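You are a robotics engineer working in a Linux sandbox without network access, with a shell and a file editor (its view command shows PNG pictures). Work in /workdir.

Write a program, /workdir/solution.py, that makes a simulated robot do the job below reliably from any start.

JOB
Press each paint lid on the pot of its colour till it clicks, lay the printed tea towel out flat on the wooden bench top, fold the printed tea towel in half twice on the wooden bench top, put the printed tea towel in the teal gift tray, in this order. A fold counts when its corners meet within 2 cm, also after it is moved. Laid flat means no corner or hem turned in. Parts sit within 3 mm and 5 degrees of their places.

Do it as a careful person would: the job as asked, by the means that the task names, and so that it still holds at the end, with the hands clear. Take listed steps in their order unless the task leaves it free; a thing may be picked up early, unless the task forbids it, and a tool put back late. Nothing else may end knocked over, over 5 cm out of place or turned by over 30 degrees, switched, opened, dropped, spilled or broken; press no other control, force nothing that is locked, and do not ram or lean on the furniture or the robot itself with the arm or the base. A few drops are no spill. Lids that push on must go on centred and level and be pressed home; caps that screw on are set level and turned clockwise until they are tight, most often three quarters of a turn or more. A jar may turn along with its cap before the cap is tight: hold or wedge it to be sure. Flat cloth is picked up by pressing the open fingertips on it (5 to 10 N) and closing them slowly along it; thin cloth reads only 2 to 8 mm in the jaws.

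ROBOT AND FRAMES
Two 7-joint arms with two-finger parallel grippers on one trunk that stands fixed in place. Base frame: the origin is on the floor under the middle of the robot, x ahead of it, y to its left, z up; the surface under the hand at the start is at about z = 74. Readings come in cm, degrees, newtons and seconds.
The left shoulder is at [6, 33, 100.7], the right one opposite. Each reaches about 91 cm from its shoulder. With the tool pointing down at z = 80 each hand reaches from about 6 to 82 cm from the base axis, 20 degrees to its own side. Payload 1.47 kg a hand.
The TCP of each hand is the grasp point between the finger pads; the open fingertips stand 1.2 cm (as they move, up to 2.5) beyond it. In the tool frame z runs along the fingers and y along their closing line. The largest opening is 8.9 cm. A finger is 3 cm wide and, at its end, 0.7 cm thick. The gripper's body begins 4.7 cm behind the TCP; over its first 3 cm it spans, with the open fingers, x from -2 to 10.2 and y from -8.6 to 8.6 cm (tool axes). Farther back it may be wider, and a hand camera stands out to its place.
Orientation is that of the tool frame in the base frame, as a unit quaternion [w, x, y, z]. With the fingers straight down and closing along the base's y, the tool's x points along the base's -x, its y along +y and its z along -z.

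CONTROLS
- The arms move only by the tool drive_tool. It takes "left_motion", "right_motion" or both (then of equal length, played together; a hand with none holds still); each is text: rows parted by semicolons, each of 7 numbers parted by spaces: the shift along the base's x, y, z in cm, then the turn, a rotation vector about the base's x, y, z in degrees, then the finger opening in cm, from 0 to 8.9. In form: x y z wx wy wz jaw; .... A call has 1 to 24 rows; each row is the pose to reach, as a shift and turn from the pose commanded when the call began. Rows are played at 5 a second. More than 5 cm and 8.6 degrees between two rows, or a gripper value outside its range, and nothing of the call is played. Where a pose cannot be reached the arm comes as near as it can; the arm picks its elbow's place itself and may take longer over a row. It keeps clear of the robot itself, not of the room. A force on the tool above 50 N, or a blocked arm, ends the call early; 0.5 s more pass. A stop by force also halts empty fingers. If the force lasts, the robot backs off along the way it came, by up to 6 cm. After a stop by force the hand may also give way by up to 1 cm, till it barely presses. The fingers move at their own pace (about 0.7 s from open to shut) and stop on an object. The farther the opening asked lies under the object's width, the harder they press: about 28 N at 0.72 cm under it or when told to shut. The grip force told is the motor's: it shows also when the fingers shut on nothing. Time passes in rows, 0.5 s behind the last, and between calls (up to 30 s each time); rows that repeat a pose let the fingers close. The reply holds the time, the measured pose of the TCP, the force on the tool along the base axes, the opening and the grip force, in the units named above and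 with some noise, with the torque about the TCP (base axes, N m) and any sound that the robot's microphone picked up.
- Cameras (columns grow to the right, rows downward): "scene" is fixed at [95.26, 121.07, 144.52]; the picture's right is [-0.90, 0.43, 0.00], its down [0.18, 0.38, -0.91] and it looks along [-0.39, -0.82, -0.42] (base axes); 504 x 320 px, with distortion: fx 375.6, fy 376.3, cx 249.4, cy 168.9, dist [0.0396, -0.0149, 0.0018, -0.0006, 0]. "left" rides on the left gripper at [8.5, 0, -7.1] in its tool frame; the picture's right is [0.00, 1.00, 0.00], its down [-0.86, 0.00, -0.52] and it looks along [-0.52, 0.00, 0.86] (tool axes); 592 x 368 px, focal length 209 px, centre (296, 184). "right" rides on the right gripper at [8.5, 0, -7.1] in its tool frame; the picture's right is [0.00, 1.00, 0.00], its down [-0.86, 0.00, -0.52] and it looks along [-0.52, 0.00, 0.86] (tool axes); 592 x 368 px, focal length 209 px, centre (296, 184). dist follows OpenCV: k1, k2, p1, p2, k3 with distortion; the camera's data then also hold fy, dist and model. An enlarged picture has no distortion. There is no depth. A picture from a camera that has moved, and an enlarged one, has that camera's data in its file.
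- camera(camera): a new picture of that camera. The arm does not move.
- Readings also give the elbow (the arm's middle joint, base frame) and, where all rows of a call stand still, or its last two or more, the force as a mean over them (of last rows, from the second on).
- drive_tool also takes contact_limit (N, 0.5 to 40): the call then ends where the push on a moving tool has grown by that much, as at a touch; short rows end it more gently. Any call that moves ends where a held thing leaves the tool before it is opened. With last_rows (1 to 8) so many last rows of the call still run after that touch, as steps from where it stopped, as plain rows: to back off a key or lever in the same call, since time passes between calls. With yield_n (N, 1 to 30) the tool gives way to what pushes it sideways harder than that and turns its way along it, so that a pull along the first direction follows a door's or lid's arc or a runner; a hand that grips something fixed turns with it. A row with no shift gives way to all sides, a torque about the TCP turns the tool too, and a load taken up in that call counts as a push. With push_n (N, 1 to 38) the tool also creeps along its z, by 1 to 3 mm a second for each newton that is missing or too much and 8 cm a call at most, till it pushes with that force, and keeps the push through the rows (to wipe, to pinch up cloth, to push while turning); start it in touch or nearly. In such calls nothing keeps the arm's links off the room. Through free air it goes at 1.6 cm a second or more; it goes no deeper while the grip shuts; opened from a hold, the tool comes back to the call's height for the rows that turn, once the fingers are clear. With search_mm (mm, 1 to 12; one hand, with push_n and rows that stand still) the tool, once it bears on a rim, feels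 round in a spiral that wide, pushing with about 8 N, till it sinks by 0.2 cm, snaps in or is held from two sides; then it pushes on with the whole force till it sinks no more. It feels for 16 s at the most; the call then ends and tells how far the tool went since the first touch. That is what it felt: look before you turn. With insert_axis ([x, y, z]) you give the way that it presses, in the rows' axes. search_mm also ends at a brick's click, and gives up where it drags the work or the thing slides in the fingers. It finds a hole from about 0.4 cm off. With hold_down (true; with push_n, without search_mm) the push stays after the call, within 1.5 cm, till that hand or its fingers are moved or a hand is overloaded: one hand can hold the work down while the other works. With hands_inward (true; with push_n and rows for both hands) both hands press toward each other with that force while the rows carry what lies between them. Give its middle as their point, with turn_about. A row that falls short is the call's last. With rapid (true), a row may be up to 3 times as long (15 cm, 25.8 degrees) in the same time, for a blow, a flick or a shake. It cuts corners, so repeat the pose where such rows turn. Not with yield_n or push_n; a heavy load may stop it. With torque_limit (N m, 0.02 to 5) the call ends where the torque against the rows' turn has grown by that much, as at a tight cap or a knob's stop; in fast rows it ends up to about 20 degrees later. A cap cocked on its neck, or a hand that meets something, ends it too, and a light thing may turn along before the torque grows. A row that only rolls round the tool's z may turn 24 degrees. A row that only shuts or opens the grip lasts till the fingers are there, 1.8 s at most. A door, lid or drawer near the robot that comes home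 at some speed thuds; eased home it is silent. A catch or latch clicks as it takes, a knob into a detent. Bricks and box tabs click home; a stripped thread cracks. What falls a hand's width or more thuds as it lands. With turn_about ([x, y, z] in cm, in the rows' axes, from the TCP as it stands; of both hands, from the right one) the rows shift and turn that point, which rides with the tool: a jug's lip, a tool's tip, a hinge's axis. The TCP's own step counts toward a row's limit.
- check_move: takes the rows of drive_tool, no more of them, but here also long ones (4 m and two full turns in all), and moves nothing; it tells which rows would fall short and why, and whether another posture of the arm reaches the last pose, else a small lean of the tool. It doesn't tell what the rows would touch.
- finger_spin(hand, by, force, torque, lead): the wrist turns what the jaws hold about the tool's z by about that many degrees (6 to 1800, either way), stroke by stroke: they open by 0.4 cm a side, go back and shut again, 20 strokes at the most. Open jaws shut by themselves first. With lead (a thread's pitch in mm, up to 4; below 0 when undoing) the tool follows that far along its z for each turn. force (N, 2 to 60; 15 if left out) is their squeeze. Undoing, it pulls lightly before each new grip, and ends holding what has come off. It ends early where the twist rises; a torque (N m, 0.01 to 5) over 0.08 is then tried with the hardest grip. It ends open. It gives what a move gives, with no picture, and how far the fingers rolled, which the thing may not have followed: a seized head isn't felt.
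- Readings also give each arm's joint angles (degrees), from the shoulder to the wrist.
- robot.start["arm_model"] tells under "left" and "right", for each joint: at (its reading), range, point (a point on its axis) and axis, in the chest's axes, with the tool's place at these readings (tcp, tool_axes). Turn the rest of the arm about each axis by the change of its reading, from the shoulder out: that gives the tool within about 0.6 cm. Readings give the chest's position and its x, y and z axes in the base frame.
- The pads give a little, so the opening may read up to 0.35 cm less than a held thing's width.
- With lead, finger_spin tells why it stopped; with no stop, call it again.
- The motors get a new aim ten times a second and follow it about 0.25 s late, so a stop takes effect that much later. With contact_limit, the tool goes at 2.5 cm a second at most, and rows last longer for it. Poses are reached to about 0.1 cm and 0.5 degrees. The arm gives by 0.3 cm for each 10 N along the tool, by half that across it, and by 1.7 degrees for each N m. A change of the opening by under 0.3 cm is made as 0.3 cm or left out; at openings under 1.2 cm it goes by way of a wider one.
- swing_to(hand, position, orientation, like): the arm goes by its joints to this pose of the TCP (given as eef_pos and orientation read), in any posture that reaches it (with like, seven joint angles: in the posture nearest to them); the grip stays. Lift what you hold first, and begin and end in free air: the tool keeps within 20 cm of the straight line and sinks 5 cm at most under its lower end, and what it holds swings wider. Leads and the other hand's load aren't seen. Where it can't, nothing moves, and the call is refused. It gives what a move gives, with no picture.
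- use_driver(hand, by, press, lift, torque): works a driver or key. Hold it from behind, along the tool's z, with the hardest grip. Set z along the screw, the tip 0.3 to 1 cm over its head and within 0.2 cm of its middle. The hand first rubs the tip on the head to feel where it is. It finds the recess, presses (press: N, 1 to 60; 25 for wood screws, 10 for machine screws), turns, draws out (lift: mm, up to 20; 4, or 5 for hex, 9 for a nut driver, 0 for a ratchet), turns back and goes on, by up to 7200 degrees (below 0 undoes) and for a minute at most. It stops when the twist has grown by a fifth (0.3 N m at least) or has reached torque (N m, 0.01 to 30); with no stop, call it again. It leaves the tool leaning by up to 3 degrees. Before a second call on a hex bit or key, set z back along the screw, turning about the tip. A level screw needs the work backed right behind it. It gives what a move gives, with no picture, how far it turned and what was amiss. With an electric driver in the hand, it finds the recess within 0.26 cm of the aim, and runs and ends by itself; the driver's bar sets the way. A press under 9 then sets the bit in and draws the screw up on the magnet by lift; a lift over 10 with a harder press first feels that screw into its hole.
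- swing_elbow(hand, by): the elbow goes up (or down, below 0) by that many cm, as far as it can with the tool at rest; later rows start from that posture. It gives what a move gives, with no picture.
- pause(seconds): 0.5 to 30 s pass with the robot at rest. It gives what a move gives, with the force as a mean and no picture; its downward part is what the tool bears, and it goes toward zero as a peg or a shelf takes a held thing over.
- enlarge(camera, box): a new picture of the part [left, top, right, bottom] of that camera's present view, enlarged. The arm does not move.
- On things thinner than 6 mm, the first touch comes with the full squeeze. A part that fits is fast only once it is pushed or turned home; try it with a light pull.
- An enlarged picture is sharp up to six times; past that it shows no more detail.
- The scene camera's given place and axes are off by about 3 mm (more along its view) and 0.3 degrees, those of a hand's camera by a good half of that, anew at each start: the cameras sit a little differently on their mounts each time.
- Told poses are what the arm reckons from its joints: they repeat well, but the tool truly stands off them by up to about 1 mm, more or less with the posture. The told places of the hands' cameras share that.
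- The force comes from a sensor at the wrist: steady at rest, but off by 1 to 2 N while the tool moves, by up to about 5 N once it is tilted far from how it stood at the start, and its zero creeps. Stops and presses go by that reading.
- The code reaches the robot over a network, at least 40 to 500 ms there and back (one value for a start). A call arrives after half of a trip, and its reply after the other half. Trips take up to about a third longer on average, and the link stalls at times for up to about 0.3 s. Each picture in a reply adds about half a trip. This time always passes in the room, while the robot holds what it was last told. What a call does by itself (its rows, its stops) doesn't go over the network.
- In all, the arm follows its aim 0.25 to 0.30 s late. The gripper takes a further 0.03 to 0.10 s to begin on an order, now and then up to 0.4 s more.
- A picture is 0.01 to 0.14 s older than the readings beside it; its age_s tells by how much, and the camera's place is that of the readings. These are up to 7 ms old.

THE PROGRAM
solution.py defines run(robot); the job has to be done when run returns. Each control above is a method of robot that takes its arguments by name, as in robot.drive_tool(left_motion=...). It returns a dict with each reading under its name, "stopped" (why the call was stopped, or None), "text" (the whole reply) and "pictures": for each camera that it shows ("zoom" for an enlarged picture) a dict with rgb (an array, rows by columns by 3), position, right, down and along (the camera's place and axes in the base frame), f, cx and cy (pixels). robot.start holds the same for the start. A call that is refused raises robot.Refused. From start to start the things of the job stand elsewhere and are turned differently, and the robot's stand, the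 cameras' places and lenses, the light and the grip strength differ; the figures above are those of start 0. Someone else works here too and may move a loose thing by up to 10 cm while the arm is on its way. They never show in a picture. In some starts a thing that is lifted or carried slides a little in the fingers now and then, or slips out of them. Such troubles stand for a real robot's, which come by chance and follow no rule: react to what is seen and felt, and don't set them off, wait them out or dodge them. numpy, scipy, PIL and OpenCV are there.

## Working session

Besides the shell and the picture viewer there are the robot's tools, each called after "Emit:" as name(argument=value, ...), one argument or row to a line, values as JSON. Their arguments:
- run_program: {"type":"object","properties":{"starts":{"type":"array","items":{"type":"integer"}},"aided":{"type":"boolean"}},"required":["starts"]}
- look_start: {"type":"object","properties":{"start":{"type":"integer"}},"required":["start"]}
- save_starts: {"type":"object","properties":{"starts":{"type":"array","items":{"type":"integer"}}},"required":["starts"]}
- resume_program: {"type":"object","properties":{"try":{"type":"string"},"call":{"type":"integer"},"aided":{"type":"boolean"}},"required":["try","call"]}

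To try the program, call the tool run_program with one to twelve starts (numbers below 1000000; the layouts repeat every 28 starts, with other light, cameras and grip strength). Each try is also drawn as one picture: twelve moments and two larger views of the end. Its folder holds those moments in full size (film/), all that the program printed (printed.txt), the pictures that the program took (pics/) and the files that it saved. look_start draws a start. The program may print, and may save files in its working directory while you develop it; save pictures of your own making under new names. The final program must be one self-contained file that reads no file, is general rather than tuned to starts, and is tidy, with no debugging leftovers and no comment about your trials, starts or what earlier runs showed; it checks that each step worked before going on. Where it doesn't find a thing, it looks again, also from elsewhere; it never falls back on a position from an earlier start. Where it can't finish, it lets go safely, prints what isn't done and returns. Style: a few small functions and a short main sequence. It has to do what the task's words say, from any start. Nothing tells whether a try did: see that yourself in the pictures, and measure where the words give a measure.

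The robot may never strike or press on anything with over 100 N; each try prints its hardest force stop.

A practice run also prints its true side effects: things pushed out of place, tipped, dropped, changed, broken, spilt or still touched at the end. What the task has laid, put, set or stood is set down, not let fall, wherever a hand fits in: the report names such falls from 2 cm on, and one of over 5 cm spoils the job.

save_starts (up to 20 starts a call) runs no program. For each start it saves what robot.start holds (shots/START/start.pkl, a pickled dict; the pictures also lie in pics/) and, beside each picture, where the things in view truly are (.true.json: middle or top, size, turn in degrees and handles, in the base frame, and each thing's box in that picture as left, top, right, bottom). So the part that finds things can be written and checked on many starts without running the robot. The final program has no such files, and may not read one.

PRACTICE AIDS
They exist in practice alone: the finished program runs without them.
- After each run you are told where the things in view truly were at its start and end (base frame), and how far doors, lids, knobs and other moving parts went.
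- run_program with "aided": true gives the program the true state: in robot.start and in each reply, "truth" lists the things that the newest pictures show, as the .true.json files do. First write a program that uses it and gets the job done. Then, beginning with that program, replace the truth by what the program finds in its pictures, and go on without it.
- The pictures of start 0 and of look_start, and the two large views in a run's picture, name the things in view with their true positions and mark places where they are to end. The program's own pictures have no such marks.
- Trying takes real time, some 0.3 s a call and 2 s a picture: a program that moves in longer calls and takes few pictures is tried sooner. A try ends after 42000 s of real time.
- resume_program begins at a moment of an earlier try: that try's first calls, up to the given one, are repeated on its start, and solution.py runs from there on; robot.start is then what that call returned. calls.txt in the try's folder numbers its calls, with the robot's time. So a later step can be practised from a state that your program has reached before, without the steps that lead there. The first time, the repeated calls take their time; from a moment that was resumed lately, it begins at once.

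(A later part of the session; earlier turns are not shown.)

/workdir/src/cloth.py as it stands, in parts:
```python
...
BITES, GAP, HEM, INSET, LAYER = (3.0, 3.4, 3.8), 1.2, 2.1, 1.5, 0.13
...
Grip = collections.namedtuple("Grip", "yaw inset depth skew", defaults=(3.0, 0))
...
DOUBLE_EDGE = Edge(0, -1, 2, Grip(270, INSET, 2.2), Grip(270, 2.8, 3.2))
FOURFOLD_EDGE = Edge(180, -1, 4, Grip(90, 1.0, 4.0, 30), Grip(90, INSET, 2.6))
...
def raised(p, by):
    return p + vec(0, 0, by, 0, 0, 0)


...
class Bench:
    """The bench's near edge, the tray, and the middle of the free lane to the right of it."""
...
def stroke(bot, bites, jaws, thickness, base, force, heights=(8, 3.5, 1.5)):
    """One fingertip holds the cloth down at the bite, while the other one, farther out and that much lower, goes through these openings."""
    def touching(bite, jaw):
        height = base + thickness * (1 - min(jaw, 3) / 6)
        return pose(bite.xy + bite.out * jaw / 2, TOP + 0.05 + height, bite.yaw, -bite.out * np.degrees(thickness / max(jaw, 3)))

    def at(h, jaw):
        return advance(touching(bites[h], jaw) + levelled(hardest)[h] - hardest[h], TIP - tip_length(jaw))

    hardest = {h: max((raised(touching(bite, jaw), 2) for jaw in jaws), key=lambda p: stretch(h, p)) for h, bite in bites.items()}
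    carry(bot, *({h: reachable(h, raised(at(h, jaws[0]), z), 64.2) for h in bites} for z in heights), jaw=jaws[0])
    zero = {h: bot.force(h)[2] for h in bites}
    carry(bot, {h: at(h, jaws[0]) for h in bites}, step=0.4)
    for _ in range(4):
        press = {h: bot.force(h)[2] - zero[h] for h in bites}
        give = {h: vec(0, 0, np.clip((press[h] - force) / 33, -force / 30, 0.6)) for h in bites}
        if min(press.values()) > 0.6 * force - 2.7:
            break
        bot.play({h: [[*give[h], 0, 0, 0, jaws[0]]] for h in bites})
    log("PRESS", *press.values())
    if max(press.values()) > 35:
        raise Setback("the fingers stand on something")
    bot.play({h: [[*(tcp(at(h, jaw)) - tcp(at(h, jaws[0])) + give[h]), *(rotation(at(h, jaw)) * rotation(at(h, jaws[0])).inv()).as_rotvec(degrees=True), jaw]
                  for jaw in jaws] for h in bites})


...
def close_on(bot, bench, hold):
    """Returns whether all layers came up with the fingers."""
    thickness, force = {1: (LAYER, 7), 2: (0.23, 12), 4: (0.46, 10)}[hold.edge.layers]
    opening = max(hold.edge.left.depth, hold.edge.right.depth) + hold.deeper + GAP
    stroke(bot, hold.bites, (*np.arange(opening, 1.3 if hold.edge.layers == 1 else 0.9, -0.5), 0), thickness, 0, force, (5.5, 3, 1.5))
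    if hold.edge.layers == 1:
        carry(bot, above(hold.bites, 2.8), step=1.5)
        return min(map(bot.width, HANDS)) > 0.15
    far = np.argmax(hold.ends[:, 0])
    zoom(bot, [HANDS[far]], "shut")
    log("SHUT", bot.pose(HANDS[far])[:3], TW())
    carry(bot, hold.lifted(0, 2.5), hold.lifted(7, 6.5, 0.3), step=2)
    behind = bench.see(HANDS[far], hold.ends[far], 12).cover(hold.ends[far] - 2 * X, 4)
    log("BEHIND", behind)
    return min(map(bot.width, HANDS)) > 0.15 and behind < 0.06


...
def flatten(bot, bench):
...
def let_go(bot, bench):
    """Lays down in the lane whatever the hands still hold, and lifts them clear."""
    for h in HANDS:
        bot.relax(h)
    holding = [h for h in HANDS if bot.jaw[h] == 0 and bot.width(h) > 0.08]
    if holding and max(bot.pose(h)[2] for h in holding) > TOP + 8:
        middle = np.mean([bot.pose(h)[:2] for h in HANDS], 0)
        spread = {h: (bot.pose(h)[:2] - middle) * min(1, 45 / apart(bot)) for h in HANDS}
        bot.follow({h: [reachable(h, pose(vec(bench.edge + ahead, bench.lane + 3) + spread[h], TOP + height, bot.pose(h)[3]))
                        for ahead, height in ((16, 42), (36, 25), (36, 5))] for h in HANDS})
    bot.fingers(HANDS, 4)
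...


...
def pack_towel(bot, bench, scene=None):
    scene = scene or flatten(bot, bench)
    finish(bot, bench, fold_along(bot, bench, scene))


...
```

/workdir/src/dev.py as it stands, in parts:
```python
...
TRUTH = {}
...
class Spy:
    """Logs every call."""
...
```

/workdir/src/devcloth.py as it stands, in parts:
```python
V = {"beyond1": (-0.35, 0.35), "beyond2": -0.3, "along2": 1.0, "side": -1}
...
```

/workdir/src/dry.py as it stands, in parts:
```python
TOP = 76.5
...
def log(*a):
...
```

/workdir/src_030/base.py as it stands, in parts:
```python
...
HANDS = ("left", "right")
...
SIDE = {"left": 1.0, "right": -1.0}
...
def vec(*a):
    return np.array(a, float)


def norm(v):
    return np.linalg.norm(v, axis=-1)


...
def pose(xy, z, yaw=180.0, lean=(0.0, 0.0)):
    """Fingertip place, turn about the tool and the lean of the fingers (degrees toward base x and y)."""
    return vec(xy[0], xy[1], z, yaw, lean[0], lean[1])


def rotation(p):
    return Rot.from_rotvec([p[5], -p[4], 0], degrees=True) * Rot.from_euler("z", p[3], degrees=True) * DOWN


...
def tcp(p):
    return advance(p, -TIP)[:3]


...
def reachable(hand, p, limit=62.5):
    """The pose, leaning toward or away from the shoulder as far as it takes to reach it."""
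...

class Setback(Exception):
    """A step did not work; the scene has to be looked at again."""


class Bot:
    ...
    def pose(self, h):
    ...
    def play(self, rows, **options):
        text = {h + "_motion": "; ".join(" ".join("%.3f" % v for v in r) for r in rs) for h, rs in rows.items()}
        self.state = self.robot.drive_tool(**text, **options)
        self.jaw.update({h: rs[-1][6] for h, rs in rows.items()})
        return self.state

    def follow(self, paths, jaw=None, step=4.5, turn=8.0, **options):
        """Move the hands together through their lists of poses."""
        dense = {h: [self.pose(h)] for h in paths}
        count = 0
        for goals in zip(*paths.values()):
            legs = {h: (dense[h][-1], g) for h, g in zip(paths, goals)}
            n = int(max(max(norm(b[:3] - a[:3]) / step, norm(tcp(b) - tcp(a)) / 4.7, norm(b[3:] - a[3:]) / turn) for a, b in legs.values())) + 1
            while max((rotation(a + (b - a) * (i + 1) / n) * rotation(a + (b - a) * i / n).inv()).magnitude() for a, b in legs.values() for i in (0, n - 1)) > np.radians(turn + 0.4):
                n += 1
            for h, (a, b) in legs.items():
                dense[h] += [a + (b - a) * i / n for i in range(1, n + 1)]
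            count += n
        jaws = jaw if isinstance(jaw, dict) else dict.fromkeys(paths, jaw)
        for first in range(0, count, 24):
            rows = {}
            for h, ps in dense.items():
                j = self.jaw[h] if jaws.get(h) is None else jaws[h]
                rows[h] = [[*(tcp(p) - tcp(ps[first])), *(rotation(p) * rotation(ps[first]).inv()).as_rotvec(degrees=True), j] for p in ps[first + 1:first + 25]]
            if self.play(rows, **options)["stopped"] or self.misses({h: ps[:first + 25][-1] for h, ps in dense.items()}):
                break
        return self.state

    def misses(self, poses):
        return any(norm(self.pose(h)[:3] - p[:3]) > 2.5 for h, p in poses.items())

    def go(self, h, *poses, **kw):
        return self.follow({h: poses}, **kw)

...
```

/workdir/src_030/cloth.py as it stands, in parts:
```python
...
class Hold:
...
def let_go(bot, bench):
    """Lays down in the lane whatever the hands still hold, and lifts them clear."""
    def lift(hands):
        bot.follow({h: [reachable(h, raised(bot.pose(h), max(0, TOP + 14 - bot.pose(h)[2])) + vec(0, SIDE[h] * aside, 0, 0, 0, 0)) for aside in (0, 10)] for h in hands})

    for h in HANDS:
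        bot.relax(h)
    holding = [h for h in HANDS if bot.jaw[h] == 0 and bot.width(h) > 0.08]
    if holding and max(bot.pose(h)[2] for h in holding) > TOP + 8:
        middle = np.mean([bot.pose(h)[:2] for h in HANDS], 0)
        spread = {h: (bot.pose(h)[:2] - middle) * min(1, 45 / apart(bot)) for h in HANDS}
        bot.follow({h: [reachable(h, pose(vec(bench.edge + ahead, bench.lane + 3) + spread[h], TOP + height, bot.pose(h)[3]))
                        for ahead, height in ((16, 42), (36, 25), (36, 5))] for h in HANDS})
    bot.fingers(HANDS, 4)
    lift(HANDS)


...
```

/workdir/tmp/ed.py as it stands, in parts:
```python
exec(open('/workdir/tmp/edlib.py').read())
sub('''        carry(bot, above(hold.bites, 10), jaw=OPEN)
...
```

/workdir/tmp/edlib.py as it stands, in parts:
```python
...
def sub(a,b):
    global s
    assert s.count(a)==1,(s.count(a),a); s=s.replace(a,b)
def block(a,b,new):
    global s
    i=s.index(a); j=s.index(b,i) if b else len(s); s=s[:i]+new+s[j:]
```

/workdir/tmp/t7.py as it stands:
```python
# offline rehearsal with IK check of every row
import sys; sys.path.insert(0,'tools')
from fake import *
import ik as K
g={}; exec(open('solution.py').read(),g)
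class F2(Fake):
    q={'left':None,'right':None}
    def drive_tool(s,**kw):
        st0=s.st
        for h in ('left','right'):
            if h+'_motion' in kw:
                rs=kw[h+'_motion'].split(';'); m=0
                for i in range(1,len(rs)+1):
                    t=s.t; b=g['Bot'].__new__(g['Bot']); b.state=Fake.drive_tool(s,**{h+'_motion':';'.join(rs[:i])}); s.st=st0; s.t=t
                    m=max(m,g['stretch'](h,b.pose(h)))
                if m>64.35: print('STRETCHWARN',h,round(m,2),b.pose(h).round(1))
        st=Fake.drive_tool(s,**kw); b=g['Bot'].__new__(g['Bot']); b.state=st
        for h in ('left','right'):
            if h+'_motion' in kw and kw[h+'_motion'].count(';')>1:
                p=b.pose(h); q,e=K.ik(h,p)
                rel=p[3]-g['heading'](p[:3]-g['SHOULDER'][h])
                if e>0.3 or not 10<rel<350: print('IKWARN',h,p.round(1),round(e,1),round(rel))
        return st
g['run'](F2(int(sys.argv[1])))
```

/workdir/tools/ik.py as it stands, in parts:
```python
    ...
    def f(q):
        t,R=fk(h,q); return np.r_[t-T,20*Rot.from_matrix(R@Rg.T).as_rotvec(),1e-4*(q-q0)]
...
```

```bash
cd /workdir && cat src/clothsee.py src/e20.py; cat tools/mk.sh
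```

```text
LONG, SHORT = 48.0, 35.0
STARS = np.array([(2.67 + 10.67 * i, 3.5 + 7 * j) for i in range(2) for j in range(2)])
HEARTS = np.array([(8, 7), (8, 14), (18.67, 7)])
TRAY_SIZE, TRAY_HEIGHT = vec(22.5, 30), 3.5
BENCH_AREA = (10, -70), (105, 75)
Corner = collections.namedtuple("Corner", "xy long short flaw")


def largest(mask, weight=None):
    """The connected part of the mask that holds the most weight."""
    parts, count = ndi.label(mask)
    totals = ndi.sum(mask if weight is None else weight, parts, range(1, count + 1))
    return parts == 1 + np.argmax(totals) if count and max(totals) > 0 else mask & False


def flooded(rgb, inside, outside):
    """The inside, grown up to the sharpest edges that part it from the outside."""
    return cv2.watershed(np.uint8(rgb), np.int32(np.where(inside, 2, outside))) == 2


def shades(rgb):
    return np.moveaxis(np.log(cv2.GaussianBlur(np.float32(rgb), (0, 0), 0.8) + 5), -1, 0)


def wood_colour(pic):
    """Warmth (red over blue) and blue of the bench top, which is the warmest large thing in the picture."""
    r, g, b = shades(pic["rgb"])
    brown = (r > 4.3) & (abs(r - b - 0.42) < 0.22) & (abs(r - g - 0.24) < 0.12)
    if not brown.any():
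        raise Setback("the bench is not to be seen")
    wood = brown & (r - b > np.percentile((r - b)[brown], 90) - 0.12)
    return np.median((r - b)[wood]), np.median(b[wood])


class Scene(Plan):
    """Wood, tray and towel as one picture shows them on the level z."""

    def __init__(self, pic, z=TOP, area=BENCH_AREA, cell=0.2):
        super().__init__(pic, z, *area, cell)
        r, g, b = shades(self.rgb)
        warmth, blue = wood_colour(pic)
        self.clear = self.seen & (np.maximum(r, b) > 4.3)
        self.wood = self.clear & (r - b > warmth - 0.15) & (r - g < 0.45)
        self.teal = self.seen & (g - r > 0.35) & (b - g < 0.3)
        stars = self.clear & (b - g > 0.2) & (b - r > 0.3) & (g - r < 1.3 * (b - g))
        hearts = self.clear & (r - g > 0.4) & (r - g > 2.8 * (g - b))
        blue = np.median(b[self.wood]) if self.wood.mean() > 0.1 else blue
        paleness = np.where(self.clear & (r - b < warmth - 0.1) & (g - r < 0.2), (warmth - r + b).clip(max=0.4) + b - blue, 0)
        pale, marks = paleness > 0.8, stars | hearts
        sure = ndi.binary_closing(pale | marks, iterations=2)
        cloth = ndi.binary_opening(sure | flooded(self.rgb, sure, paleness < 0.25) & (paleness > 0.45), iterations=2)
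        self.printed = pale & ndi.maximum_filter(marks, int(5 / cell))
        self.cloth = ndi.binary_fill_holes(largest(cloth, self.printed))
        self.stars, self.hearts = self.middles(self.clear & (b - g > 0.12) & (b - r > 0.18)), self.middles(hearts)

    def middles(self, marks):
        _, _, stats, middles = cv2.connectedComponentsWithStats(np.uint8(marks & self.cloth))
        return self.low + self.cell * middles[1:, ::-1][stats[1:, -1] * self.cell ** 2 > 1.3]

    def area(self):
        return self.cloth.sum() * self.cell ** 2

    def points(self):
        if self.area() < 4:
            raise Setback("the towel is not to be seen")
        return self.xy[self.cloth]

    def farthest(self, direction):
        return self.points()[np.argmax(self.points() @ direction)]

    def axis(self, near):
        """The way of the outline's sides that is nearest to this one."""
        return toward(nearest_turn(cv2.minAreaRect(np.float32(self.points()))[2], heading(near), 90))

    def at(self, mask, xy):
        return ndi.map_coordinates(mask, ((np.atleast_2d(xy) - self.low) / self.cell).T, order=0)

    def cover(self, xy, radius):
        return (self.cloth | self.printed)[norm(self.xy - xy) < radius].mean()

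    def corner(self, u, v, near=None):
        """The corner of the outline between the sides that face u and v."""
        points = self.points()
        points = points[norm(points - (self.farthest(u + v) if near is None else near)) < 3.5]
        return u * np.percentile(points @ u, 98) + v * np.percentile(points @ v, 98)

    def ends(self, across, side=-1):
        """The left and right end of the side that runs this way and faces to its left (-1) or right (1)."""
        return np.array([self.corner(side * right_of(across), SIDE[h] * across) for h in HANDS])

    def frames(self):
        """For each star, taken as a corner star, the corner that the print implies and the ways of its long and short edge."""
        for star, heart, turn in itertools.product(self.stars, self.hearts, (1, -1)):
            if 5.2 < norm(heart - star) < 7.4:
                angle = heading(heart - star) - turn * heading(HEARTS[0] - STARS[0])
                axes = np.array([toward(angle), toward(angle + 90 * turn)])
                pairs = [(due, min(seen - star, key=lambda mark: norm(mark - due)))
                         for marks, seen in ((STARS[1:], self.stars), (HEARTS, self.hearts)) for due in (marks - STARS[0]) @ axes]
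                angle += np.mean([nearest_turn(heading(mark) - heading(due), 0) for due, mark in pairs if norm(mark - due) < 1.7])
                axes = np.array([toward(angle), toward(angle + 90 * turn)])
                yield star - STARS[0] @ axes, axes

    def flaw(self, xy, axes):
        """How much the outline differs from a square corner here; the tip weighs most."""
        spots = np.mgrid[-3:5:0.25, -3:5:0.25].reshape(2, -1).T
        depth, places = spots.min(1), xy + spots @ axes
        wrong = np.where(depth > 0, ~self.at(self.cloth, places), self.at(self.cloth | ~self.seen, places))
        return np.sum(wrong * (abs(depth) > 0.6) / (1 + norm(spots) / 2)) / 16

    def corners(self, limit=0.25):
        """The towel's own corners that lie open on the bench."""
        found = []
        for c in sorted((Corner(xy, *axes, self.flaw(xy, axes)) for xy, axes in self.frames()), key=lambda c: c.flaw):
            if c.flaw < limit and all(norm(c.xy - f.xy) > 6 for f in found):
                found.append(c._replace(xy=self.corner(-c.long, -c.short, c.xy)))
        return found

    def tips(self):
        """The four ends of the outline's diagonals, in order round it."""
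        return np.array([self.farthest(toward(heading(self.axis((1, 0))) + a)) for a in (45, 135, 225, 315)])

    def lies_flat(self):
        """Whether the whole print shows, with full sides and a margin beyond each corner star."""
        if len(self.stars) < 25 or self.area() < LONG * SHORT:
            return False
        sides = list(zip(self.tips(), np.roll(self.tips(), -1, 0), (LONG, SHORT, LONG, SHORT)))
        gaps = ndi.distance_transform_edt(~self.cloth) * self.cell
        return all(norm(a - b) > full - 2 and self.at(gaps, np.linspace(a, b)).max() < 1.6 and norm(self.stars - a).min() > 2.8 for a, b, full in sides)


TOP = 75.6
W = {}
_log = log
_init = Plan.__init__
Bot.width = lambda self, h: 0.4
zoom = lambda *a: None


def fake_look(self, cam, box=None):
    if cam == "scene":
        return None
    p = self.pose(cam); R = rotation(p)
    return dict(position=tcp(p) + R.apply([8.5, 0, -7.1]), right=R.apply([0, 1, 0]), down=R.apply([-.856, 0, -.517]), along=R.apply([-.517, 0, .856]), f=209, cx=296, cy=184, rgb=np.zeros((240, 592, 3), np.uint8))


Bot.look = fake_look


def paint(self, pic, z, low, high, cell):
    _init(self, pic, z, low, high, cell)
    xy = self.xy; rgb = self.rgb
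    rgb[:] = 60
    rgb[xy[..., 0] > W["xn"]] = (140, 110, 88)
    rgb[(abs(xy - W["tray"]) < TRAY_SIZE / 2).all(-1)] = (20, 130, 140)
    o, u, v, a, b = W["towel"]
    q = (xy - o) @ np.array([u, v]).T
    m = (q > 0).all(-1) & (q < (a, b)).all(-1)
    rgb[m] = 235
    rgb[m & (norm((q - STARS[0] + (5.33, 3.5)) % (10.67, 7) - (5.33, 3.5)) < 1.2)] = (50, 80, 190)
    rgb[m & (norm((q - HEARTS[0] + (5.33, 3.5)) % (10.67, 7) - (5.33, 3.5)) < 1.2) & (q[..., 1] > 3) & (q[..., 1] < 32)] = (200, 50, 50)
    rgb[~self.seen] = 0


Plan.__init__ = paint


def log(*a):
    _log(*a)
    b = W.get("bench"); k = str(a[0])
    if k.startswith("#") and b:
        _log("    elbows", b.bot.state["left_elbow"], b.bot.state["right_elbow"], b.bot.state["left_joint angles"], b.bot.state["right_joint angles"])
    if k == "PRESS":
        W["n"] += 1
        if W["n"] == 1:
            W["towel"] = vec(b.edge + 24, b.lane + 2), toward(25), toward(115), 33, 14
        if W["n"] == 2:
            W["towel"] = vec(b.edge + 16, b.lane - 5), toward(-20), toward(70), 33, 14
        if W["n"] == 3:
            s = 1 if START % 2 else -1
            W["towel"] = vec(b.edge + 7, min(b.lane + 10, 0) - 4), toward(-20 - 36 * s), toward(-20 + 54 * s), 30, 20
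        if W["n"] == 4:
            W["towel"] = vec(b.edge + 12, b.lane + 1), toward(-54), toward(36), 30, 30
        if W["n"] == 5:
            W["towel"] = vec(max(b.edge + 4, 27), b.lane - 17.5), X, Y, 40, 35
            if START > 0 and START % 2:
                W["towel"] = vec(b.edge + 18, b.lane + 18), -Y, X, 42, 35
        if W["n"] == 6:
            W["towel"] = vec(max(b.edge + 3, 26), b.lane - 17.5), X, Y, 49, 35.4
    if k == "ENDS" and W["n"] >= 6:
        W["m"] = W.get("m", 0) + 1
        x = max(b.edge + 28, 55) - 24.3
        if W["m"] == 1:
            W["towel"] = vec(x, b.lane - 17.5), X, Y, 24.3, 35
        if W["m"] == 2:
            W["towel"] = W["towel"][:4] + (28,)
        if W["m"] == 3:
            W["towel"] = W["towel"][0] + (0, 8), X, Y, 24.3, 10
    if k == "HELD" and W.get("m") == 2:
        W["towel"] = vec(W["towel"][0][0], max(W["towel"][0][1], min(-12, b.tray[1] - 35))), X, Y, 24.3, 17.5


def run(robot):
    try:
        bot = Bot(Spy(robot))
        W.update(xn=TRUTH["wooden bench top"]["top"][0] - 40, tray=vec(*TRUTH["towel tray"]["top"][:2]), n=0)
        W["towel"] = vec(*TRUTH["printed tea towel"]["centre"][:2]) - (10, 7), X, Y, 20, 14
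        W["bench"] = bench = Bench(bot)
        log("BENCH", bench.edge, bench.lane, bench.tray, bench.tray_way)
        bot.go("right", pose((38, -46), 114, 340), pose((58, bench.lane - 36), 85, 180))
        pack_towel(bot, bench)
        log("DONE")
    except Exception:
        log(_tb.format_exc())

wood_colour = lambda pic: (np.log(145 / 93), np.log(93))
Scene.lies_flat = lambda self: self.area() > 1600


def run(robot):
    try:
        bot = Bot(Spy(robot))
        W.update(xn=TRUTH["wooden bench top"]["top"][0] - 40, tray=vec(*TRUTH["towel tray"]["top"][:2]), n=10, m=10)
        W["towel"] = vec(*TRUTH["printed tea towel"]["centre"][:2]) - (10, 7), X, Y, 20, 14
        W["bench"] = b = Bench(bot)
        Scene.cover = lambda *a: 0
        Bot.force = lambda self, h: vec(0, 0, 8 if self.pose(h)[2] < TOP + 1.2 else 0)
        for side, angle, dy in ((1, 12, -6), (-1, -6, 0)):
            V["side"] = side
            o = vec(max(b.edge + 28, 55) - 21, min(-12, b.tray[1] - 35) + dy)
            W["towel"] = o, toward(angle), toward(angle + 90), 24.3, 17.5
            try:
                put_in_tray(bot, b, b.close_view(o + (12, 9)))
                log("DONE", side)
            except Setback as e:
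                log("SETBACK", side, e)
                let_go(bot, b)
    except Exception:
        log(_tb.format_exc())
#!/bin/sh
cd /workdir/src && cat base.py geom.py dev.py lidsee.py lids.py clothsee.py devcloth.py cloth.py $1.py > ../solution.py
```

```bash
cd /workdir && cat tmp/edlib.py && cat > tmp/ed33.py <<'EOF'
exec(open('/workdir/tmp/edlib.py').read())
sub("""1.3 if hold.edge.layers == 1 else 0.9, -0.5), 0), thickness, 0, force)""", """1.3 if hold.edge.layers == 1 else 0.9, -0.5), 0), thickness, 0, force, (5.5, 3, 1.5))""")
sub("""    def lift(hands):
        bot.follow({h: [reachable(h, raised(bot.pose(h), max(0, TOP + 14 - bot.pose(h)[2])) + vec(0, SIDE[h] * aside, 0, 0, 0, 0)) for aside in (0, 10)] for h in hands})

""", "")
sub("""    lift(HANDS)
""", """    for h in sorted(HANDS, key=lambda h: -bot.pose(h)[0]):
        clear = raised(bot.pose(h), max(0, TOP + 14 - bot.pose(h)[2]))
        bot.go(h, *(reachable(h, clear + vec(0, SIDE[h] * aside, 0, 0, 0, 0)) for aside in (0, 10)))
""")
open(p,'w').write(s)
EOF
python tmp/ed33.py
cat > src/e9.py <<'EOF'

STARTS = [281, 284, 287, 293, 300, 304, 305, 307, 309, 312, 315, 321]

def main(robot):
    bot = Bot(Spy(robot))
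    k = STARTS.index(START) if START in STARTS else 0
    V.update(double=DOUBLE_EDGE._replace(left=Grip(270, INSET, (1.9, 2.6)[k % 2])),
             fourfold=FOURFOLD_EDGE._replace(right=Grip(90, INSET, (2.2, 3.0)[k // 2 % 2])),
             side=(-1, -1, 1)[k % 3])
    log("VARIANT", V)
    bench = Bench(bot)
    log("BENCH", bench.edge, bench.lane, TRUTH["wooden bench top"]["top"][0] - 40)
    for _ in range(5):
        try:
            scene = flatten(bot, bench)
            break
        except Setback as trouble:
            log("SETBACK", trouble, [f.name for f in _tb.extract_tb(trouble.__traceback__)][2:])
            let_go(bot, bench)
    try:
        pack_towel(bot, bench, scene)
    except Setback as trouble:
        log("SETBACK", trouble, [f.name for f in _tb.extract_tb(trouble.__traceback__)][2:])
        let_go(bot, bench)


def run(robot):
    try:
        main(robot)
    except Exception:
        log(_tb.format_exc())
EOF
tools/mk.sh dry; for k in 1 7 27; do python tmp/t7.py $k | grep -E "WARN|DONE|Error|Setback|File" | tail -5; done
```

```text
import re
p='/workdir/src/cloth.py'; s=open(p).read()
def sub(a,b):
    global s
    assert s.count(a)==1,(s.count(a),a); s=s.replace(a,b)
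def block(a,b,new):
    global s
    i=s.index(a); j=s.index(b,i) if b else len(s); s=s[:i]+new+s[j:]
DONE
DONE
DONE
```

```bash
cd /workdir && tools/mk.sh e20
```

```text
(no output)
```

Emit:
run_program(
  starts=[25,27],
  aided=true,
)

```text
start 25: the program ran to its end; ended at 68 s after 28 calls; force stops 0; side effects: none; picture: runs/033_start25/film.png
truly, at the start (base frame, cm): red paint lid middle [54.8, -43.3, 75.5], turned -3.0 degrees; yellow paint lid middle [40.5, -25.8, 74.6], turned -162.0 degrees; green paint lid middle [47.1, -43.0, 75.5], turned 147.0 degrees; blue paint lid middle [49.2, -54.5, 74.6], turned -170.0 degrees; orange paint lid middle [41.4, -56.8, 74.6], turned 84.0 degrees; black paint lid middle [40.8, -46.7, 75.3], turned 82.0 degrees; printed tea towel middle [76.2, 46.7, 76.0], its own corners [[81.1, 53.1, 74.1], [73.6, 52.7, 74.1], [77.7, 48.5, 74.8], [79.5, 52.5, 75.3]], 21% lying open; wooden bench top top [72.3, -2.8, 74.0], turned 90.0 degrees; towel tray top [44.9, 37.5, 74.4], turned -88.0 degrees; lid board middle [46.3, -39.8, 74.4], turned -90.0 degrees; teal gift tray middle [44.9, 37.5, 75.7], turned -88.0 degrees; paint set middle [65.3, -38.8, 76.1], turned -90.0 degrees
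truly, at the end (base frame, cm): red paint lid middle [54.8, -43.3, 75.5], turned -3.0 degrees; yellow paint lid middle [40.5, -25.8, 74.6], turned -162.0 degrees; green paint lid middle [47.1, -43.0, 75.5], turned 147.0 degrees; blue paint lid middle [49.2, -54.5, 74.6], turned -170.0 degrees; orange paint lid middle [41.4, -56.8, 74.6], turned 84.0 degrees; black paint lid middle [40.8, -46.7, 75.3], turned 82.0 degrees; printed tea towel middle [76.2, 46.7, 76.0], its own corners [[81.1, 53.1, 74.1], [73.6, 52.7, 74.1], [77.7, 48.5, 74.8], [79.5, 52.5, 75.3]], 21% lying open; wooden bench top top [72.3, -2.8, 74.0], turned 90.0 degrees; towel tray top [44.9, 37.5, 74.4], turned -88.0 degrees; teal gift tray middle [44.9, 37.5, 75.7], turned -88.0 degrees

start 27: the program ran to its end; ended at 63 s after 23 calls; force stops 0; side effects: none; picture: runs/033_start27/film.png
truly, at the start (base frame, cm): red paint lid middle [34.8, -36.2, 74.6], turned -83.0 degrees; yellow paint lid middle [43.3, -57.4, 75.2], turned -153.0 degrees; green paint lid middle [36.7, -56.8, 75.1], turned 102.0 degrees; blue paint lid middle [52.8, -54.6, 75.5], turned 87.0 degrees; orange paint lid middle [52.1, -45.6, 75.5], turned 80.0 degrees; black paint lid middle [66.6, -63.4, 74.6], turned 56.0 degrees; printed tea towel middle [75.0, 35.4, 76.0], its own corners [[80.6, 41.1, 74.1], [73.2, 41.6, 74.1], [76.7, 36.9, 74.8], [79.0, 40.8, 75.2]], 21% lying open; wooden bench top top [72.3, -12.8, 74.0], turned 90.0 degrees; towel tray top [45.1, 26.6, 74.4], turned -93.0 degrees; lid board middle [46.3, -49.8, 74.4], turned -90.0 degrees; paint set middle [65.3, -48.8, 76.1], turned -90.0 degrees; teal gift tray middle [45.1, 26.6, 75.7], turned -93.0 degrees
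truly, at the end (base frame, cm): red paint lid middle [34.8, -36.2, 74.6], turned -83.0 degrees; yellow paint lid middle [43.3, -57.4, 75.2], turned -153.0 degrees; green paint lid middle [36.7, -56.8, 75.1], turned 102.0 degrees; blue paint lid middle [52.8, -54.6, 75.5], turned 87.0 degrees; orange paint lid middle [52.1, -45.6, 75.5], turned 80.0 degrees; black paint lid middle [66.6, -63.4, 74.6], turned 56.0 degrees; printed tea towel middle [75.0, 35.4, 76.0], its own corners [[80.6, 41.1, 74.1], [73.2, 41.6, 74.1], [76.7, 36.9, 74.8], [79.0, 40.8, 75.2]], 21% lying open; wooden bench top top [72.3, -12.8, 74.0], turned 90.0 degrees; towel tray top [45.1, 26.6, 74.4], turned -93.0 degrees; teal gift tray middle [45.1, 26.6, 75.7], turned -93.0 degrees
```

```bash
cd /workdir && for s in 25 27; do grep -E "DONE|SETBACK|Error|meet" runs/033_start$s/log.txt | cut -c1-300; done
```

```text
#8 [70] t=24.7  l n=20 [41.12, -8.85, 83.24, 182.52, -0.11, -0.0] F[0.0, 0.0, 0.0] w0.40 j7=52 | r n=20 [60.97, -5.9, 84.44, 187.22, 0.11, 0.01] F[0.0, 0.0, 0.0] w0.40 j7=10 |   ['left hand out of reach, approached as far as the arm can: row 1 (row 1: the arm would meet the other arm; short by 1.4 c
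SETBACK 1 a hand fell short
#11 [93] t=31.5  l n=19 [49.67, -0.47, 106.76, 181.95, -0.46, 0.34] F[0.0, 0.0, 0.0] w0.40 j7=38 | r n=19 [70.75, 2.61, 107.51, 186.24, 21.94, 13.81] F[0.0, 0.0, 0.0] w0.40 j7=46 |   ['left hand out of reach, approached as far as the arm can: row 12 (row 12: the arm would meet the other arm; short b
DONE -1
#4 [45] t=17.5  l n=4 [41.16, -15.74, 81.5, 162.15, 1.36, 3.5] F[0.0, 0.0, 0.0] w0.40 j7=42 | r n=4 [61.66, -13.1, 81.14, 192.19, -1.23, 5.06] F[0.0, 0.0, 0.0] w0.40 j7=-5 |   ['left hand out of reach, approached as far as the arm can: row 2 (row 2: the arm would meet the other arm; short by 0.9 cm 
SETBACK 1 a hand fell short
DONE -1
```

```bash
cd /workdir && for s in 25 27; do echo == $s; cat runs/033_start$s/log.txt | cut -c1-620 | head -34; done
```

```text
== 25
#1 [14] t=5.2  l n=23 [48.04, 24.94, 117.59, 180.0, 0.23, -0.11] F[0.0, -0.4, -0.3] w0.40 j7=11 |   
TRAYSEEN [44.9, 37.5] [29.8, 22.2] 90.0 [44.9, 37.5, 74.4] -88.0
#2 [30] t=11.0  l n=23 [47.97, 25.03, 117.58, 179.77, -0.11, 0.34] F[0.0, 0.0, 0.0] w0.40 j7=11 | r n=23 [51.41, -9.0, 97.6, 179.66, -0.11, 0.0] F[0.0, 0.0, 0.0] w0.40 j7=25 |   
    elbows [9.09, 32.9, 130.3] [6.49, -39.8, 129.69] [26.3, -4.4, -14.4, 82.8, -1.0, 101.3, 11.8] [66.2, -19.9, -37.8, 123.2, -12.6, 73.1, -146.3]
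TRAYSEEN [44.9, 37.5] [29.8, 22.2] 90.0 [44.9, 37.5, 74.4] -88.0
FOLDED [24.34, 17.51] 424.84 TW (81.1 53.1 0.1) (73.6 52.7 0.1) (77.7 48.5 0.8) (79.5 52.5 1.3) xy 7.5 xyz 7.5 open 0.21 top 6.3
#3 [40] t=15.4  l n=15 [41.62, -13.86, 82.61, 162.17, -0.17, -0.32] F[0.0, 0.0, 0.0] w0.40 j7=35 | r n=15 [61.06, -10.66, 86.66, 192.06, -0.24, 0.09] F[0.0, 0.0, 0.0] w0.40 j7=0 |   
    elbows [9.23, 32.9, 130.32] [13.18, -27.31, 129.0] [26.3, -4.1, -14.3, 82.5, -1.3, 101.7, 11.6] [53.9, 8.2, -27.9, 102.5, 4.1, 70.3, 25.1]
ENDS 4 0 [39.45, -17.93] [63.1, -12.89] TW (81.1 53.1 0.1) (73.6 52.7 0.1) (77.7 48.5 0.8) (79.5 52.5 1.3) xy 7.5 xyz 7.5 open 0.21 top 6.3
#4 [45] t=17.2  l n=4 [40.93, -16.38, 77.22, 162.15, 1.59, 4.97] F[0.0, 0.0, 0.0] w0.40 j7=41 | r n=4 [61.6, -13.17, 77.12, 192.3, -0.85, 4.64] F[0.0, 0.0, 0.0] w0.40 j7=-7 |   
    elbows [17.88, 18.3, 123.68] [21.13, -21.02, 123.41] [50.4, 29.4, 2.6, 96.8, -1.1, 53.6, 35.6] [46.4, 31.3, -30.5, 91.5, 17.5, 62.1, -0.9]
#5 [49] t=18.7  l n=4 [40.85, -16.42, 75.57, 162.15, 1.48, 4.99] F[0.0, 0.0, 8.0] w0.40 j7=42 | r n=4 [61.61, -13.21, 75.61, 192.19, -1.23, 5.06] F[0.0, 0.0, 8.0] w0.40 j7=-8 |   
    elbows [18.92, 14.21, 119.89] [24.62, -22.49, 121.48] [55.2, 39.7, 1.2, 88.7, -5.9, 55.0, 41.9] [34.1, 36.0, -18.8, 98.2, 21.1, 48.5, -7.8]
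PRESS 8.0 8.0
#6 [59] t=21.6  l n=10 [41.62, -13.84, 75.93, 162.0, 2.84, 8.37] F[0.0, 0.0, 8.0] w0.40 j7=42 | r n=10 [61.14, -10.71, 75.99, 191.97, -1.72, 8.7] F[0.0, 0.0, 8.0] w0.40 j7=-9 |   
    elbows [19.21, 13.79, 119.29] [25.22, -22.4, 120.89] [55.3, 41.3, 1.2, 89.0, -6.1, 53.2, 42.1] [33.2, 37.6, -18.0, 98.2, 22.1, 47.2, -8.7]
SHUT [61.14, -10.71, 75.99] TW (81.1 53.1 0.1) (73.6 52.7 0.1) (77.7 48.5 0.8) (79.5 52.5 1.3) xy 7.5 xyz 7.5 open 0.21 top 6.3
#7 [66] t=23.6  l n=6 [40.76, -9.51, 82.15, 182.98, -0.12, 0.11] F[0.0, 0.0, 0.0] w0.40 j7=53 | r n=6 [59.97, -5.49, 82.08, 192.06, -0.15, 0.33] F[0.0, 0.0, 0.0] w0.40 j7=6 |   
    elbows [18.79, 14.3, 119.92] [25.1, -22.6, 121.0] [55.6, 39.6, -0.4, 91.0, -8.3, 55.0, 42.5] [32.2, 37.2, -15.5, 97.9, 25.0, 47.4, -9.5]
BEHIND 0
HELD True 0.4 0.4 [40.76, -9.51, 82.15] [59.97, -5.49, 82.08] TW (81.1 53.1 0.1) (73.6 52.7 0.1) (77.7 48.5 0.8) (79.5 52.5 1.3) xy 7.5 xyz 7.5 open 0.21 top 6.3
#8 [70] t=24.7  l n=20 [41.12, -8.85, 83.24, 182.52, -0.11, -0.0] F[0.0, 0.0, 0.0] w0.40 j7=52 | r n=20 [60.97, -5.9, 84.44, 187.22, 0.11, 0.01] F[0.0, 0.0, 0.0] w0.40 j7=10 |   ['left hand out of reach, approached as far as the arm can: row 1 (row 1: the arm would meet the other arm; short by 1.4 cm and 0.0 degrees)']
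    elbows [16.21, 20.3, 125.61] [22.39, -20.21, 122.0] [51.3, 23.0, -0.6, 107.5, 0.4, 49.7, 53.4] [43.0, 34.8, -20.1, 91.3, 14.1, 56.3, 6.2]
SETBACK 1 a hand fell short
#9 [72] t=25.6 swing_elbow l n=1 [41.11, -8.84, 83.21, 182.52, -0.11, -0.0] F[0.0, 0.0, 0.0] w0.40 j7=52 | {'hand': 'left', 'by': 15}  ['left hand out of reach, approached as far as the arm can: row 1']
    elbows [16.0, 21.0, 126.0] [22.3, -20.01, 121.9] [50.6, 21.5, -0.7, 107.8, 0.4, 50.8, 52.2] [44.4, 35.0, -23.5, 87.7, 15.2, 60.4, 10.0]
#10 [76] t=26.8 swing_elbow r n=1 [60.96, -5.84, 84.38, 186.65, 0.12, -0.11] F[0.0, 0.0, 0.0] w0.40 j7=18 | {'hand': 'right', 'by': 15}  ['right hand out of reach, approached as far as the arm can: row 1']
    elbows [16.0, 21.0, 126.0] [22.3, -20.01, 121.9] [50.6, 21.5, -0.7, 107.8, 0.4, 50.8, 52.2] [44.4, 35.0, -23.4, 87.7, 15.1, 60.4, 10.0]
#11 [93] t=31.5  l n=19 [49.67, -0.47, 106.76, 181.95, -0.46, 0.34] F[0.0, 0.0, 0.0] w0.40 j7=38 | r n=19 [70.75, 2.61, 107.51, 186.24, 21.94, 13.81] F[0.0, 0.0, 0.0] w0.40 j7=46 |   ['left hand out of reach, approached as far as the arm can: row 12 (row 12: the arm would meet the other arm; short by 1.6 cm and 0.0 degrees)', 'right hand out of reach, approached as far as the arm can: row 12 (row 12: the arm would meet the other arm; short by 1.2 cm and 1.0 degrees)']
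    elbows [16.0, 21.0, 126.0] [23.9, -23.4, 122.48] [50.6, 21.5, -0.7, 107.8, 0.4, 50.8, 52.2] [29.0, 32.9, -3.4, 88.1, 2.0, 59.0, 18.4]
#12 [96] t=32.8  l n=1 [49.67, -0.43, 106.72, 182.06, -0.46, 0.22] F[0.0, 0.0, 0.0] w0.40 j7=38 | r n=1 [70.75, 2.57, 107.41, 185.99, 21.86, 13.29] F[0.0, 0.0, 0.0] w0.40 j7=46 |   
    elbows [16.2, 24.6, 127.41] [32.21, -30.12, 114.51] [41.8, 16.2, -5.4, 75.9, 1.5, 88.5, 38.4] [-5.1, 63.1, 96.5, 53.7, -80.2, 86.2, 46.0]
#13 [100] t=34.3  r n=4 [70.72, -7.01, 107.1, 186.86, 25.06, 13.69] F[0.0, 0.0, 0.0] w0.40 j7=46 |   
    elbows [16.2, 24.6, 127.41] [32.2, -29.9, 114.51] [41.7, 16.2, -5.4, 75.9, 1.6, 88.5, 38.5] [-4.7, 63.0, 96.2, 53.3, -80.3, 86.5, 46.0]
== 27
#1 [15] t=5.3  l n=23 [47.99, 25.01, 117.57, 180.0, -0.23, 0.0] F[-0.1, -0.2, 0.2] w0.40 j7=11 |   
TRAYSEEN [45.1, 26.5] [29.8, 22.2] 90.0 [45.1, 26.6, 74.4] -93.0
#2 [31] t=11.3  l n=23 [47.98, 24.99, 117.61, 179.77, 0.34, 0.34] F[0.0, 0.0, 0.0] w0.40 j7=11 | r n=23 [51.4, -8.95, 97.56, 180.11, -0.11, -0.23] F[0.0, 0.0, 0.0] w0.40 j7=21 |   
    elbows [9.2, 32.71, 130.3] [7.4, -45.71, 127.59] [21.5, -4.0, -10.1, 82.4, -0.7, 101.7, 11.4] [74.8, -28.2, -64.0, 120.3, -26.2, 74.6, -158.8]
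TRAYSEEN [45.1, 26.5] [29.8, 22.2] 90.0 [45.1, 26.6, 74.4] -93.0
FOLDED [24.34, 17.51] 424.84 TW (80.6 41.1 0.1) (73.2 41.6 0.1) (76.7 36.9 0.8) (79.0 40.8 1.2) xy 7.4 xyz 7.4 open 0.21 top 6.3
#3 [40] t=15.7  l n=15 [41.63, -13.88, 82.61, 162.51, -0.41, -0.4] F[0.0, 0.0, 0.0] w0.40 j7=37 | r n=15 [61.05, -10.71, 86.66, 192.05, 0.1, 0.13] F[0.0, 0.0, 0.0] w0.40 j7=-5 |   
    elbows [8.99, 32.81, 130.3] [12.49, -25.7, 128.79] [21.7, -4.5, -9.9, 83.0, -1.1, 101.2, 11.4] [72.2, 10.8, -48.1, 102.3, 8.4, 70.8, 21.7]
ENDS 4 0 [39.45, -17.93] [63.1, -12.89] TW (80.6 41.1 0.1) (73.2 41.6 0.1) (76.7 36.9 0.8) (79.0 40.8 1.2) xy 7.4 xyz 7.4 open 0.21 top 6.3
#4 [45] t=17.5  l n=4 [41.16, -15.74, 81.5, 162.15, 1.36, 3.5] F[0.0, 0.0, 0.0] w0.40 j7=42 | r n=4 [61.66, -13.1, 81.14, 192.19, -1.23, 5.06] F[0.0, 0.0, 0.0] w0.40 j7=-5 |   ['left hand out of reach, approached as far as the arm can: row 2 (row 2: the arm would meet the other arm; short by 0.9 cm and 2.0 degrees)']
    elbows [18.69, 18.81, 123.61] [20.29, -18.9, 122.69] [46.0, 29.7, 7.8, 96.5, -4.1, 53.9, 37.7] [54.5, 34.3, -41.4, 91.6, 24.7, 63.5, -5.2]
SETBACK 1 a hand fell short
#5 [48] t=18.6 swing_elbow l n=1 [41.17, -15.71, 81.54, 162.15, 1.36, 3.5] F[0.0, 0.0, 0.0] w0.40 j7=42 | {'hand': 'left', 'by': 15}  ['left hand out of reach, approached as far as the arm can: row 1']
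    elbows [18.9, 16.49, 121.92] [23.5, -23.61, 122.8] [50.2, 34.6, 6.5, 90.0, -8.0, 58.0, 42.1] [33.0, 32.3, -18.2, 96.7, 18.6, 53.4, -5.9]
#6 [50] t=19.7 swing_elbow r n=1 [61.66, -13.18, 81.11, 192.07, -1.23, 5.06] F[0.0, 0.0, 0.0] w0.40 j7=-5 | {'hand': 'right', 'by': 15}  ['right hand out of reach, approached as far as the arm can: row 1']
    elbows [18.92, 16.59, 121.89] [23.5, -23.61, 122.8] [50.1, 34.5, 6.5, 90.2, -8.0, 57.9, 42.1] [33.1, 32.2, -18.3, 96.8, 18.5, 53.3, -5.9]
#7 [53] t=20.9  l n=1 [41.17, -15.71, 81.53, 162.15, 1.36, 3.5] F[0.0, 0.0, 0.0] w0.40 j7=42 | r n=1 [61.66, -13.18, 81.11, 192.07, -1.23, 5.06] F[0.0, 0.0, 0.0] w0.40 j7=-5 |   
    elbows [18.92, 16.59, 121.89] [23.5, -23.61, 122.8] [50.1, 34.5, 6.5, 90.2, -8.0, 57.9, 42.1] [33.1, 32.2, -18.3, 96.8, 18.5, 53.4, -5.9]
#8 [57] t=22.8  r n=5 [61.63, -23.19, 89.66, 191.96, -1.12, 5.19] F[0.0, 0.0, 0.0] w0.40 j7=-12 |   
    elbows [18.92, 16.59, 121.89] [23.5, -23.61, 122.8] [50.1, 34.5, 6.5, 90.2, -8.0, 57.9, 42.1] [33.1, 32.2, -18.3, 96.8, 18.5, 53.4, -5.9]
#9 [65] t=25.4  l n=5 [41.12, -5.69, 89.5, 162.15, 1.36, 3.5] F[0.0, 0.0, 0.0] w0.40 j7=34 |   
    elbows [18.92, 16.59, 121.89] [20.68, -27.89, 126.0] [50.1, 34.5, 6.5, 90.2, -8.0, 57.9, 42.1] [26.2, 22.0, -21.5, 97.6, 14.7, 63.2, -12.7]
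#10 [75] t=29.0  l n=10 [48.06, 24.92, 117.62, 179.77, 0.0, 0.0] F[0.0, 0.0, 0.0] w0.40 j7=11 | r n=10 [51.38, -2.95, 97.62, 180.0, -0.11, -0.34] F[0.0, 0.0, 0.0] w0.40 j7=31 |   
    elbows [14.4, 24.19, 127.9] [20.8, -27.88, 126.0] [43.7, 14.0, 6.1, 107.1, -5.5, 60.8, 34.4] [26.3, 22.0, -21.5, 97.6, 14.6, 63.2, -12.6]
TRAYSEEN [45.1, 26.5] [29.8, 22.2] 90.0 [45.1, 26.6, 74.4] -93.0
FOLDED [17.49, 24.31] 425.16 TW (80.6 41.1 0.1) (73.2 41.6 0.1) (76.7 36.9 0.8) (79.0 40.8 1.2) xy 7.4 xyz 7.4 open 0.21 top 6.3
#11 [87] t=34.0  l n=14 [42.76, -8.79, 82.74, 144.11, -0.36, -0.0] F[0.0, 0.0, 0.0] w0.40 j7=14 | r n=14 [62.3, -11.72, 86.57, 174.04, 0.02, 0.46] F[0.0, 0.0, 0.0] w0.40 j7=19 |   
    elbows [9.2, 32.81, 130.3] [15.21, -25.3, 127.9] [23.3, -4.0, -11.6, 82.3, -0.8, 101.6, 11.3] [46.3, 13.9, -14.5, 94.4, 3.4, 72.3, 31.2]
ENDS 4 0 [39.47, -11.94] [63.51, -14.48] TW (80.6 41.1 0.1) (73.2 41.6 0.1) (76.7 36.9 0.8) (79.0 40.8 1.2) xy 7.4 xyz 7.4 open 0.21 top 6.3
#12 [90] t=35.7  l n=4 [41.31, -10.9, 77.13, 143.82, 3.31, 4.23] F[0.0, 0.0, 0.0] w0.40 j7=23 | r n=4 [61.97, -14.32, 77.14, 173.92, 0.37, 4.8] F[0.0, 0.0, 0.0] w0.40 j7=10 |   
    elbows [17.6, 21.0, 125.41] [22.47, -23.01, 123.4] [44.8, 23.9, 4.3, 105.0, -1.9, 51.4, 14.0] [36.6, 30.7, -20.2, 90.0, 12.0, 61.3, 19.2]
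#13 [94] t=37.3  l n=4 [41.31, -10.79, 75.7, 143.96, 2.87, 4.01] F[0.0, 0.0, 8.0] w0.40 j7=22 | r n=4 [62.11, -14.28, 75.67, 174.03, 0.83, 5.01] F[0.0, 0.0, 8.0] w0.40 j7=9 |   
    elbows [18.3, 17.61, 122.98] [24.58, -23.5, 121.89] [50.6, 31.2, 2.7, 103.7, -9.1, 46.8, 23.1] [31.1, 34.8, -16.4, 100.0, 19.2, 46.0, 10.4]
PRESS 8.0 8.0
```

```bash
cd /workdir && cat > tmp/ed34.py <<'EOF'
exec(open('/workdir/tmp/edlib.py').read())
p='/workdir/src/base.py'; s=open(p).read()
block("    def follow(self", "    def misses(self", '''    def follow(self, paths, jaw=None, step=4.5, turn=8.0, **options):
        """Moves the hands together through their lists of poses, and goes on where an elbow was only late in making way."""
        ahead = subdivided({h: [self.pose(h), *path] for h, path in paths.items()}, step, turn)
        jaws = self.jaw | (jaw if isinstance(jaw, dict) else {} if jaw is None else dict.fromkeys(paths, jaw))
        delays = 0
        while len(next(iter(ahead.values()))) > 1:
            if self.play({h: [[*motion(ps[0], p), jaws[h]] for p in ps[1:25]] for h, ps in ahead.items()}, **options)["stopped"]:
                break
            if not self.misses({h: ps[:25][-1] for h, ps in ahead.items()}):
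                ahead = {h: ps[24:] for h, ps in ahead.items()}
            elif "meet the other arm" in self.state["text"] and delays < 3:
                done = np.argmin(sum(norm(np.array(ps[:-1][:24])[:, :3] - self.pose(h)[:3]) for h, ps in ahead.items()))
                ahead, delays = {h: [self.pose(h), *ps[done + 1:]] for h, ps in ahead.items()}, delays + 1
            else:
                break
        return self.state

''')
sub('''class Setback(Exception):''', '''def motion(a, b):
    """Shift of the TCP and rotation vector that lead from one pose to another."""
    return vec(*(tcp(b) - tcp(a)), *(rotation(b) * rotation(a).inv()).as_rotvec(degrees=True))


def subdivided(paths, step, turn):
    """The hands' paths in equally many short steps."""
    dense = {h: path[:1] for h, path in paths.items()}
    for legs in zip(*(zip(path, path[1:]) for path in paths.values())):
        n = int(max(max(norm(b[:3] - a[:3]) / step, norm(tcp(b) - tcp(a)) / 4.7, norm(b[3:] - a[3:]) / turn) for a, b in legs)) + 1
        while max(norm(motion(p, p + (b - a) / n)[3:]) for a, b in legs for p in (a, b - (b - a) / n)) > turn + 0.4:
            n += 1
        for h, (a, b) in zip(paths, legs):
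            dense[h] += list(np.linspace(a, b, n + 1)[1:])
    return dense


class Setback(Exception):''')
open(p,'w').write(s)
p='/workdir/src/cloth.py'; s=open(p).read()
sub('''    bot.play({h: [[*(tcp(at(h, jaw)) - tcp(at(h, jaws[0])) + give[h]), *(rotation(at(h, jaw)) * rotation(at(h, jaws[0])).inv()).as_rotvec(degrees=True), jaw]
                  for jaw in jaws] for h in bites})''', '''    bot.play({h: [[*(motion(at(h, jaws[0]), at(h, jaw)) + give[h]), jaw] for jaw in jaws] for h in bites})''')
sub('''-force / 30, 0.6)) for h in bites}''', '''-force / 30, 0.6), 0, 0, 0) for h in bites}''')
sub('''[[*give[h], 0, 0, 0, jaws[0]]]''', '''[[*give[h], jaws[0]]]''')
open(p,'w').write(s)
EOF
python tmp/ed34.py; tools/mk.sh dry; for k in 1 7; do python tmp/t7.py $k | grep -E "WARN|DONE|Error|Setback|File" | tail -5; done; tools/mk.sh e9; rm -rf src_034; cp -r src src_034
```

```text
DONE
DONE
```

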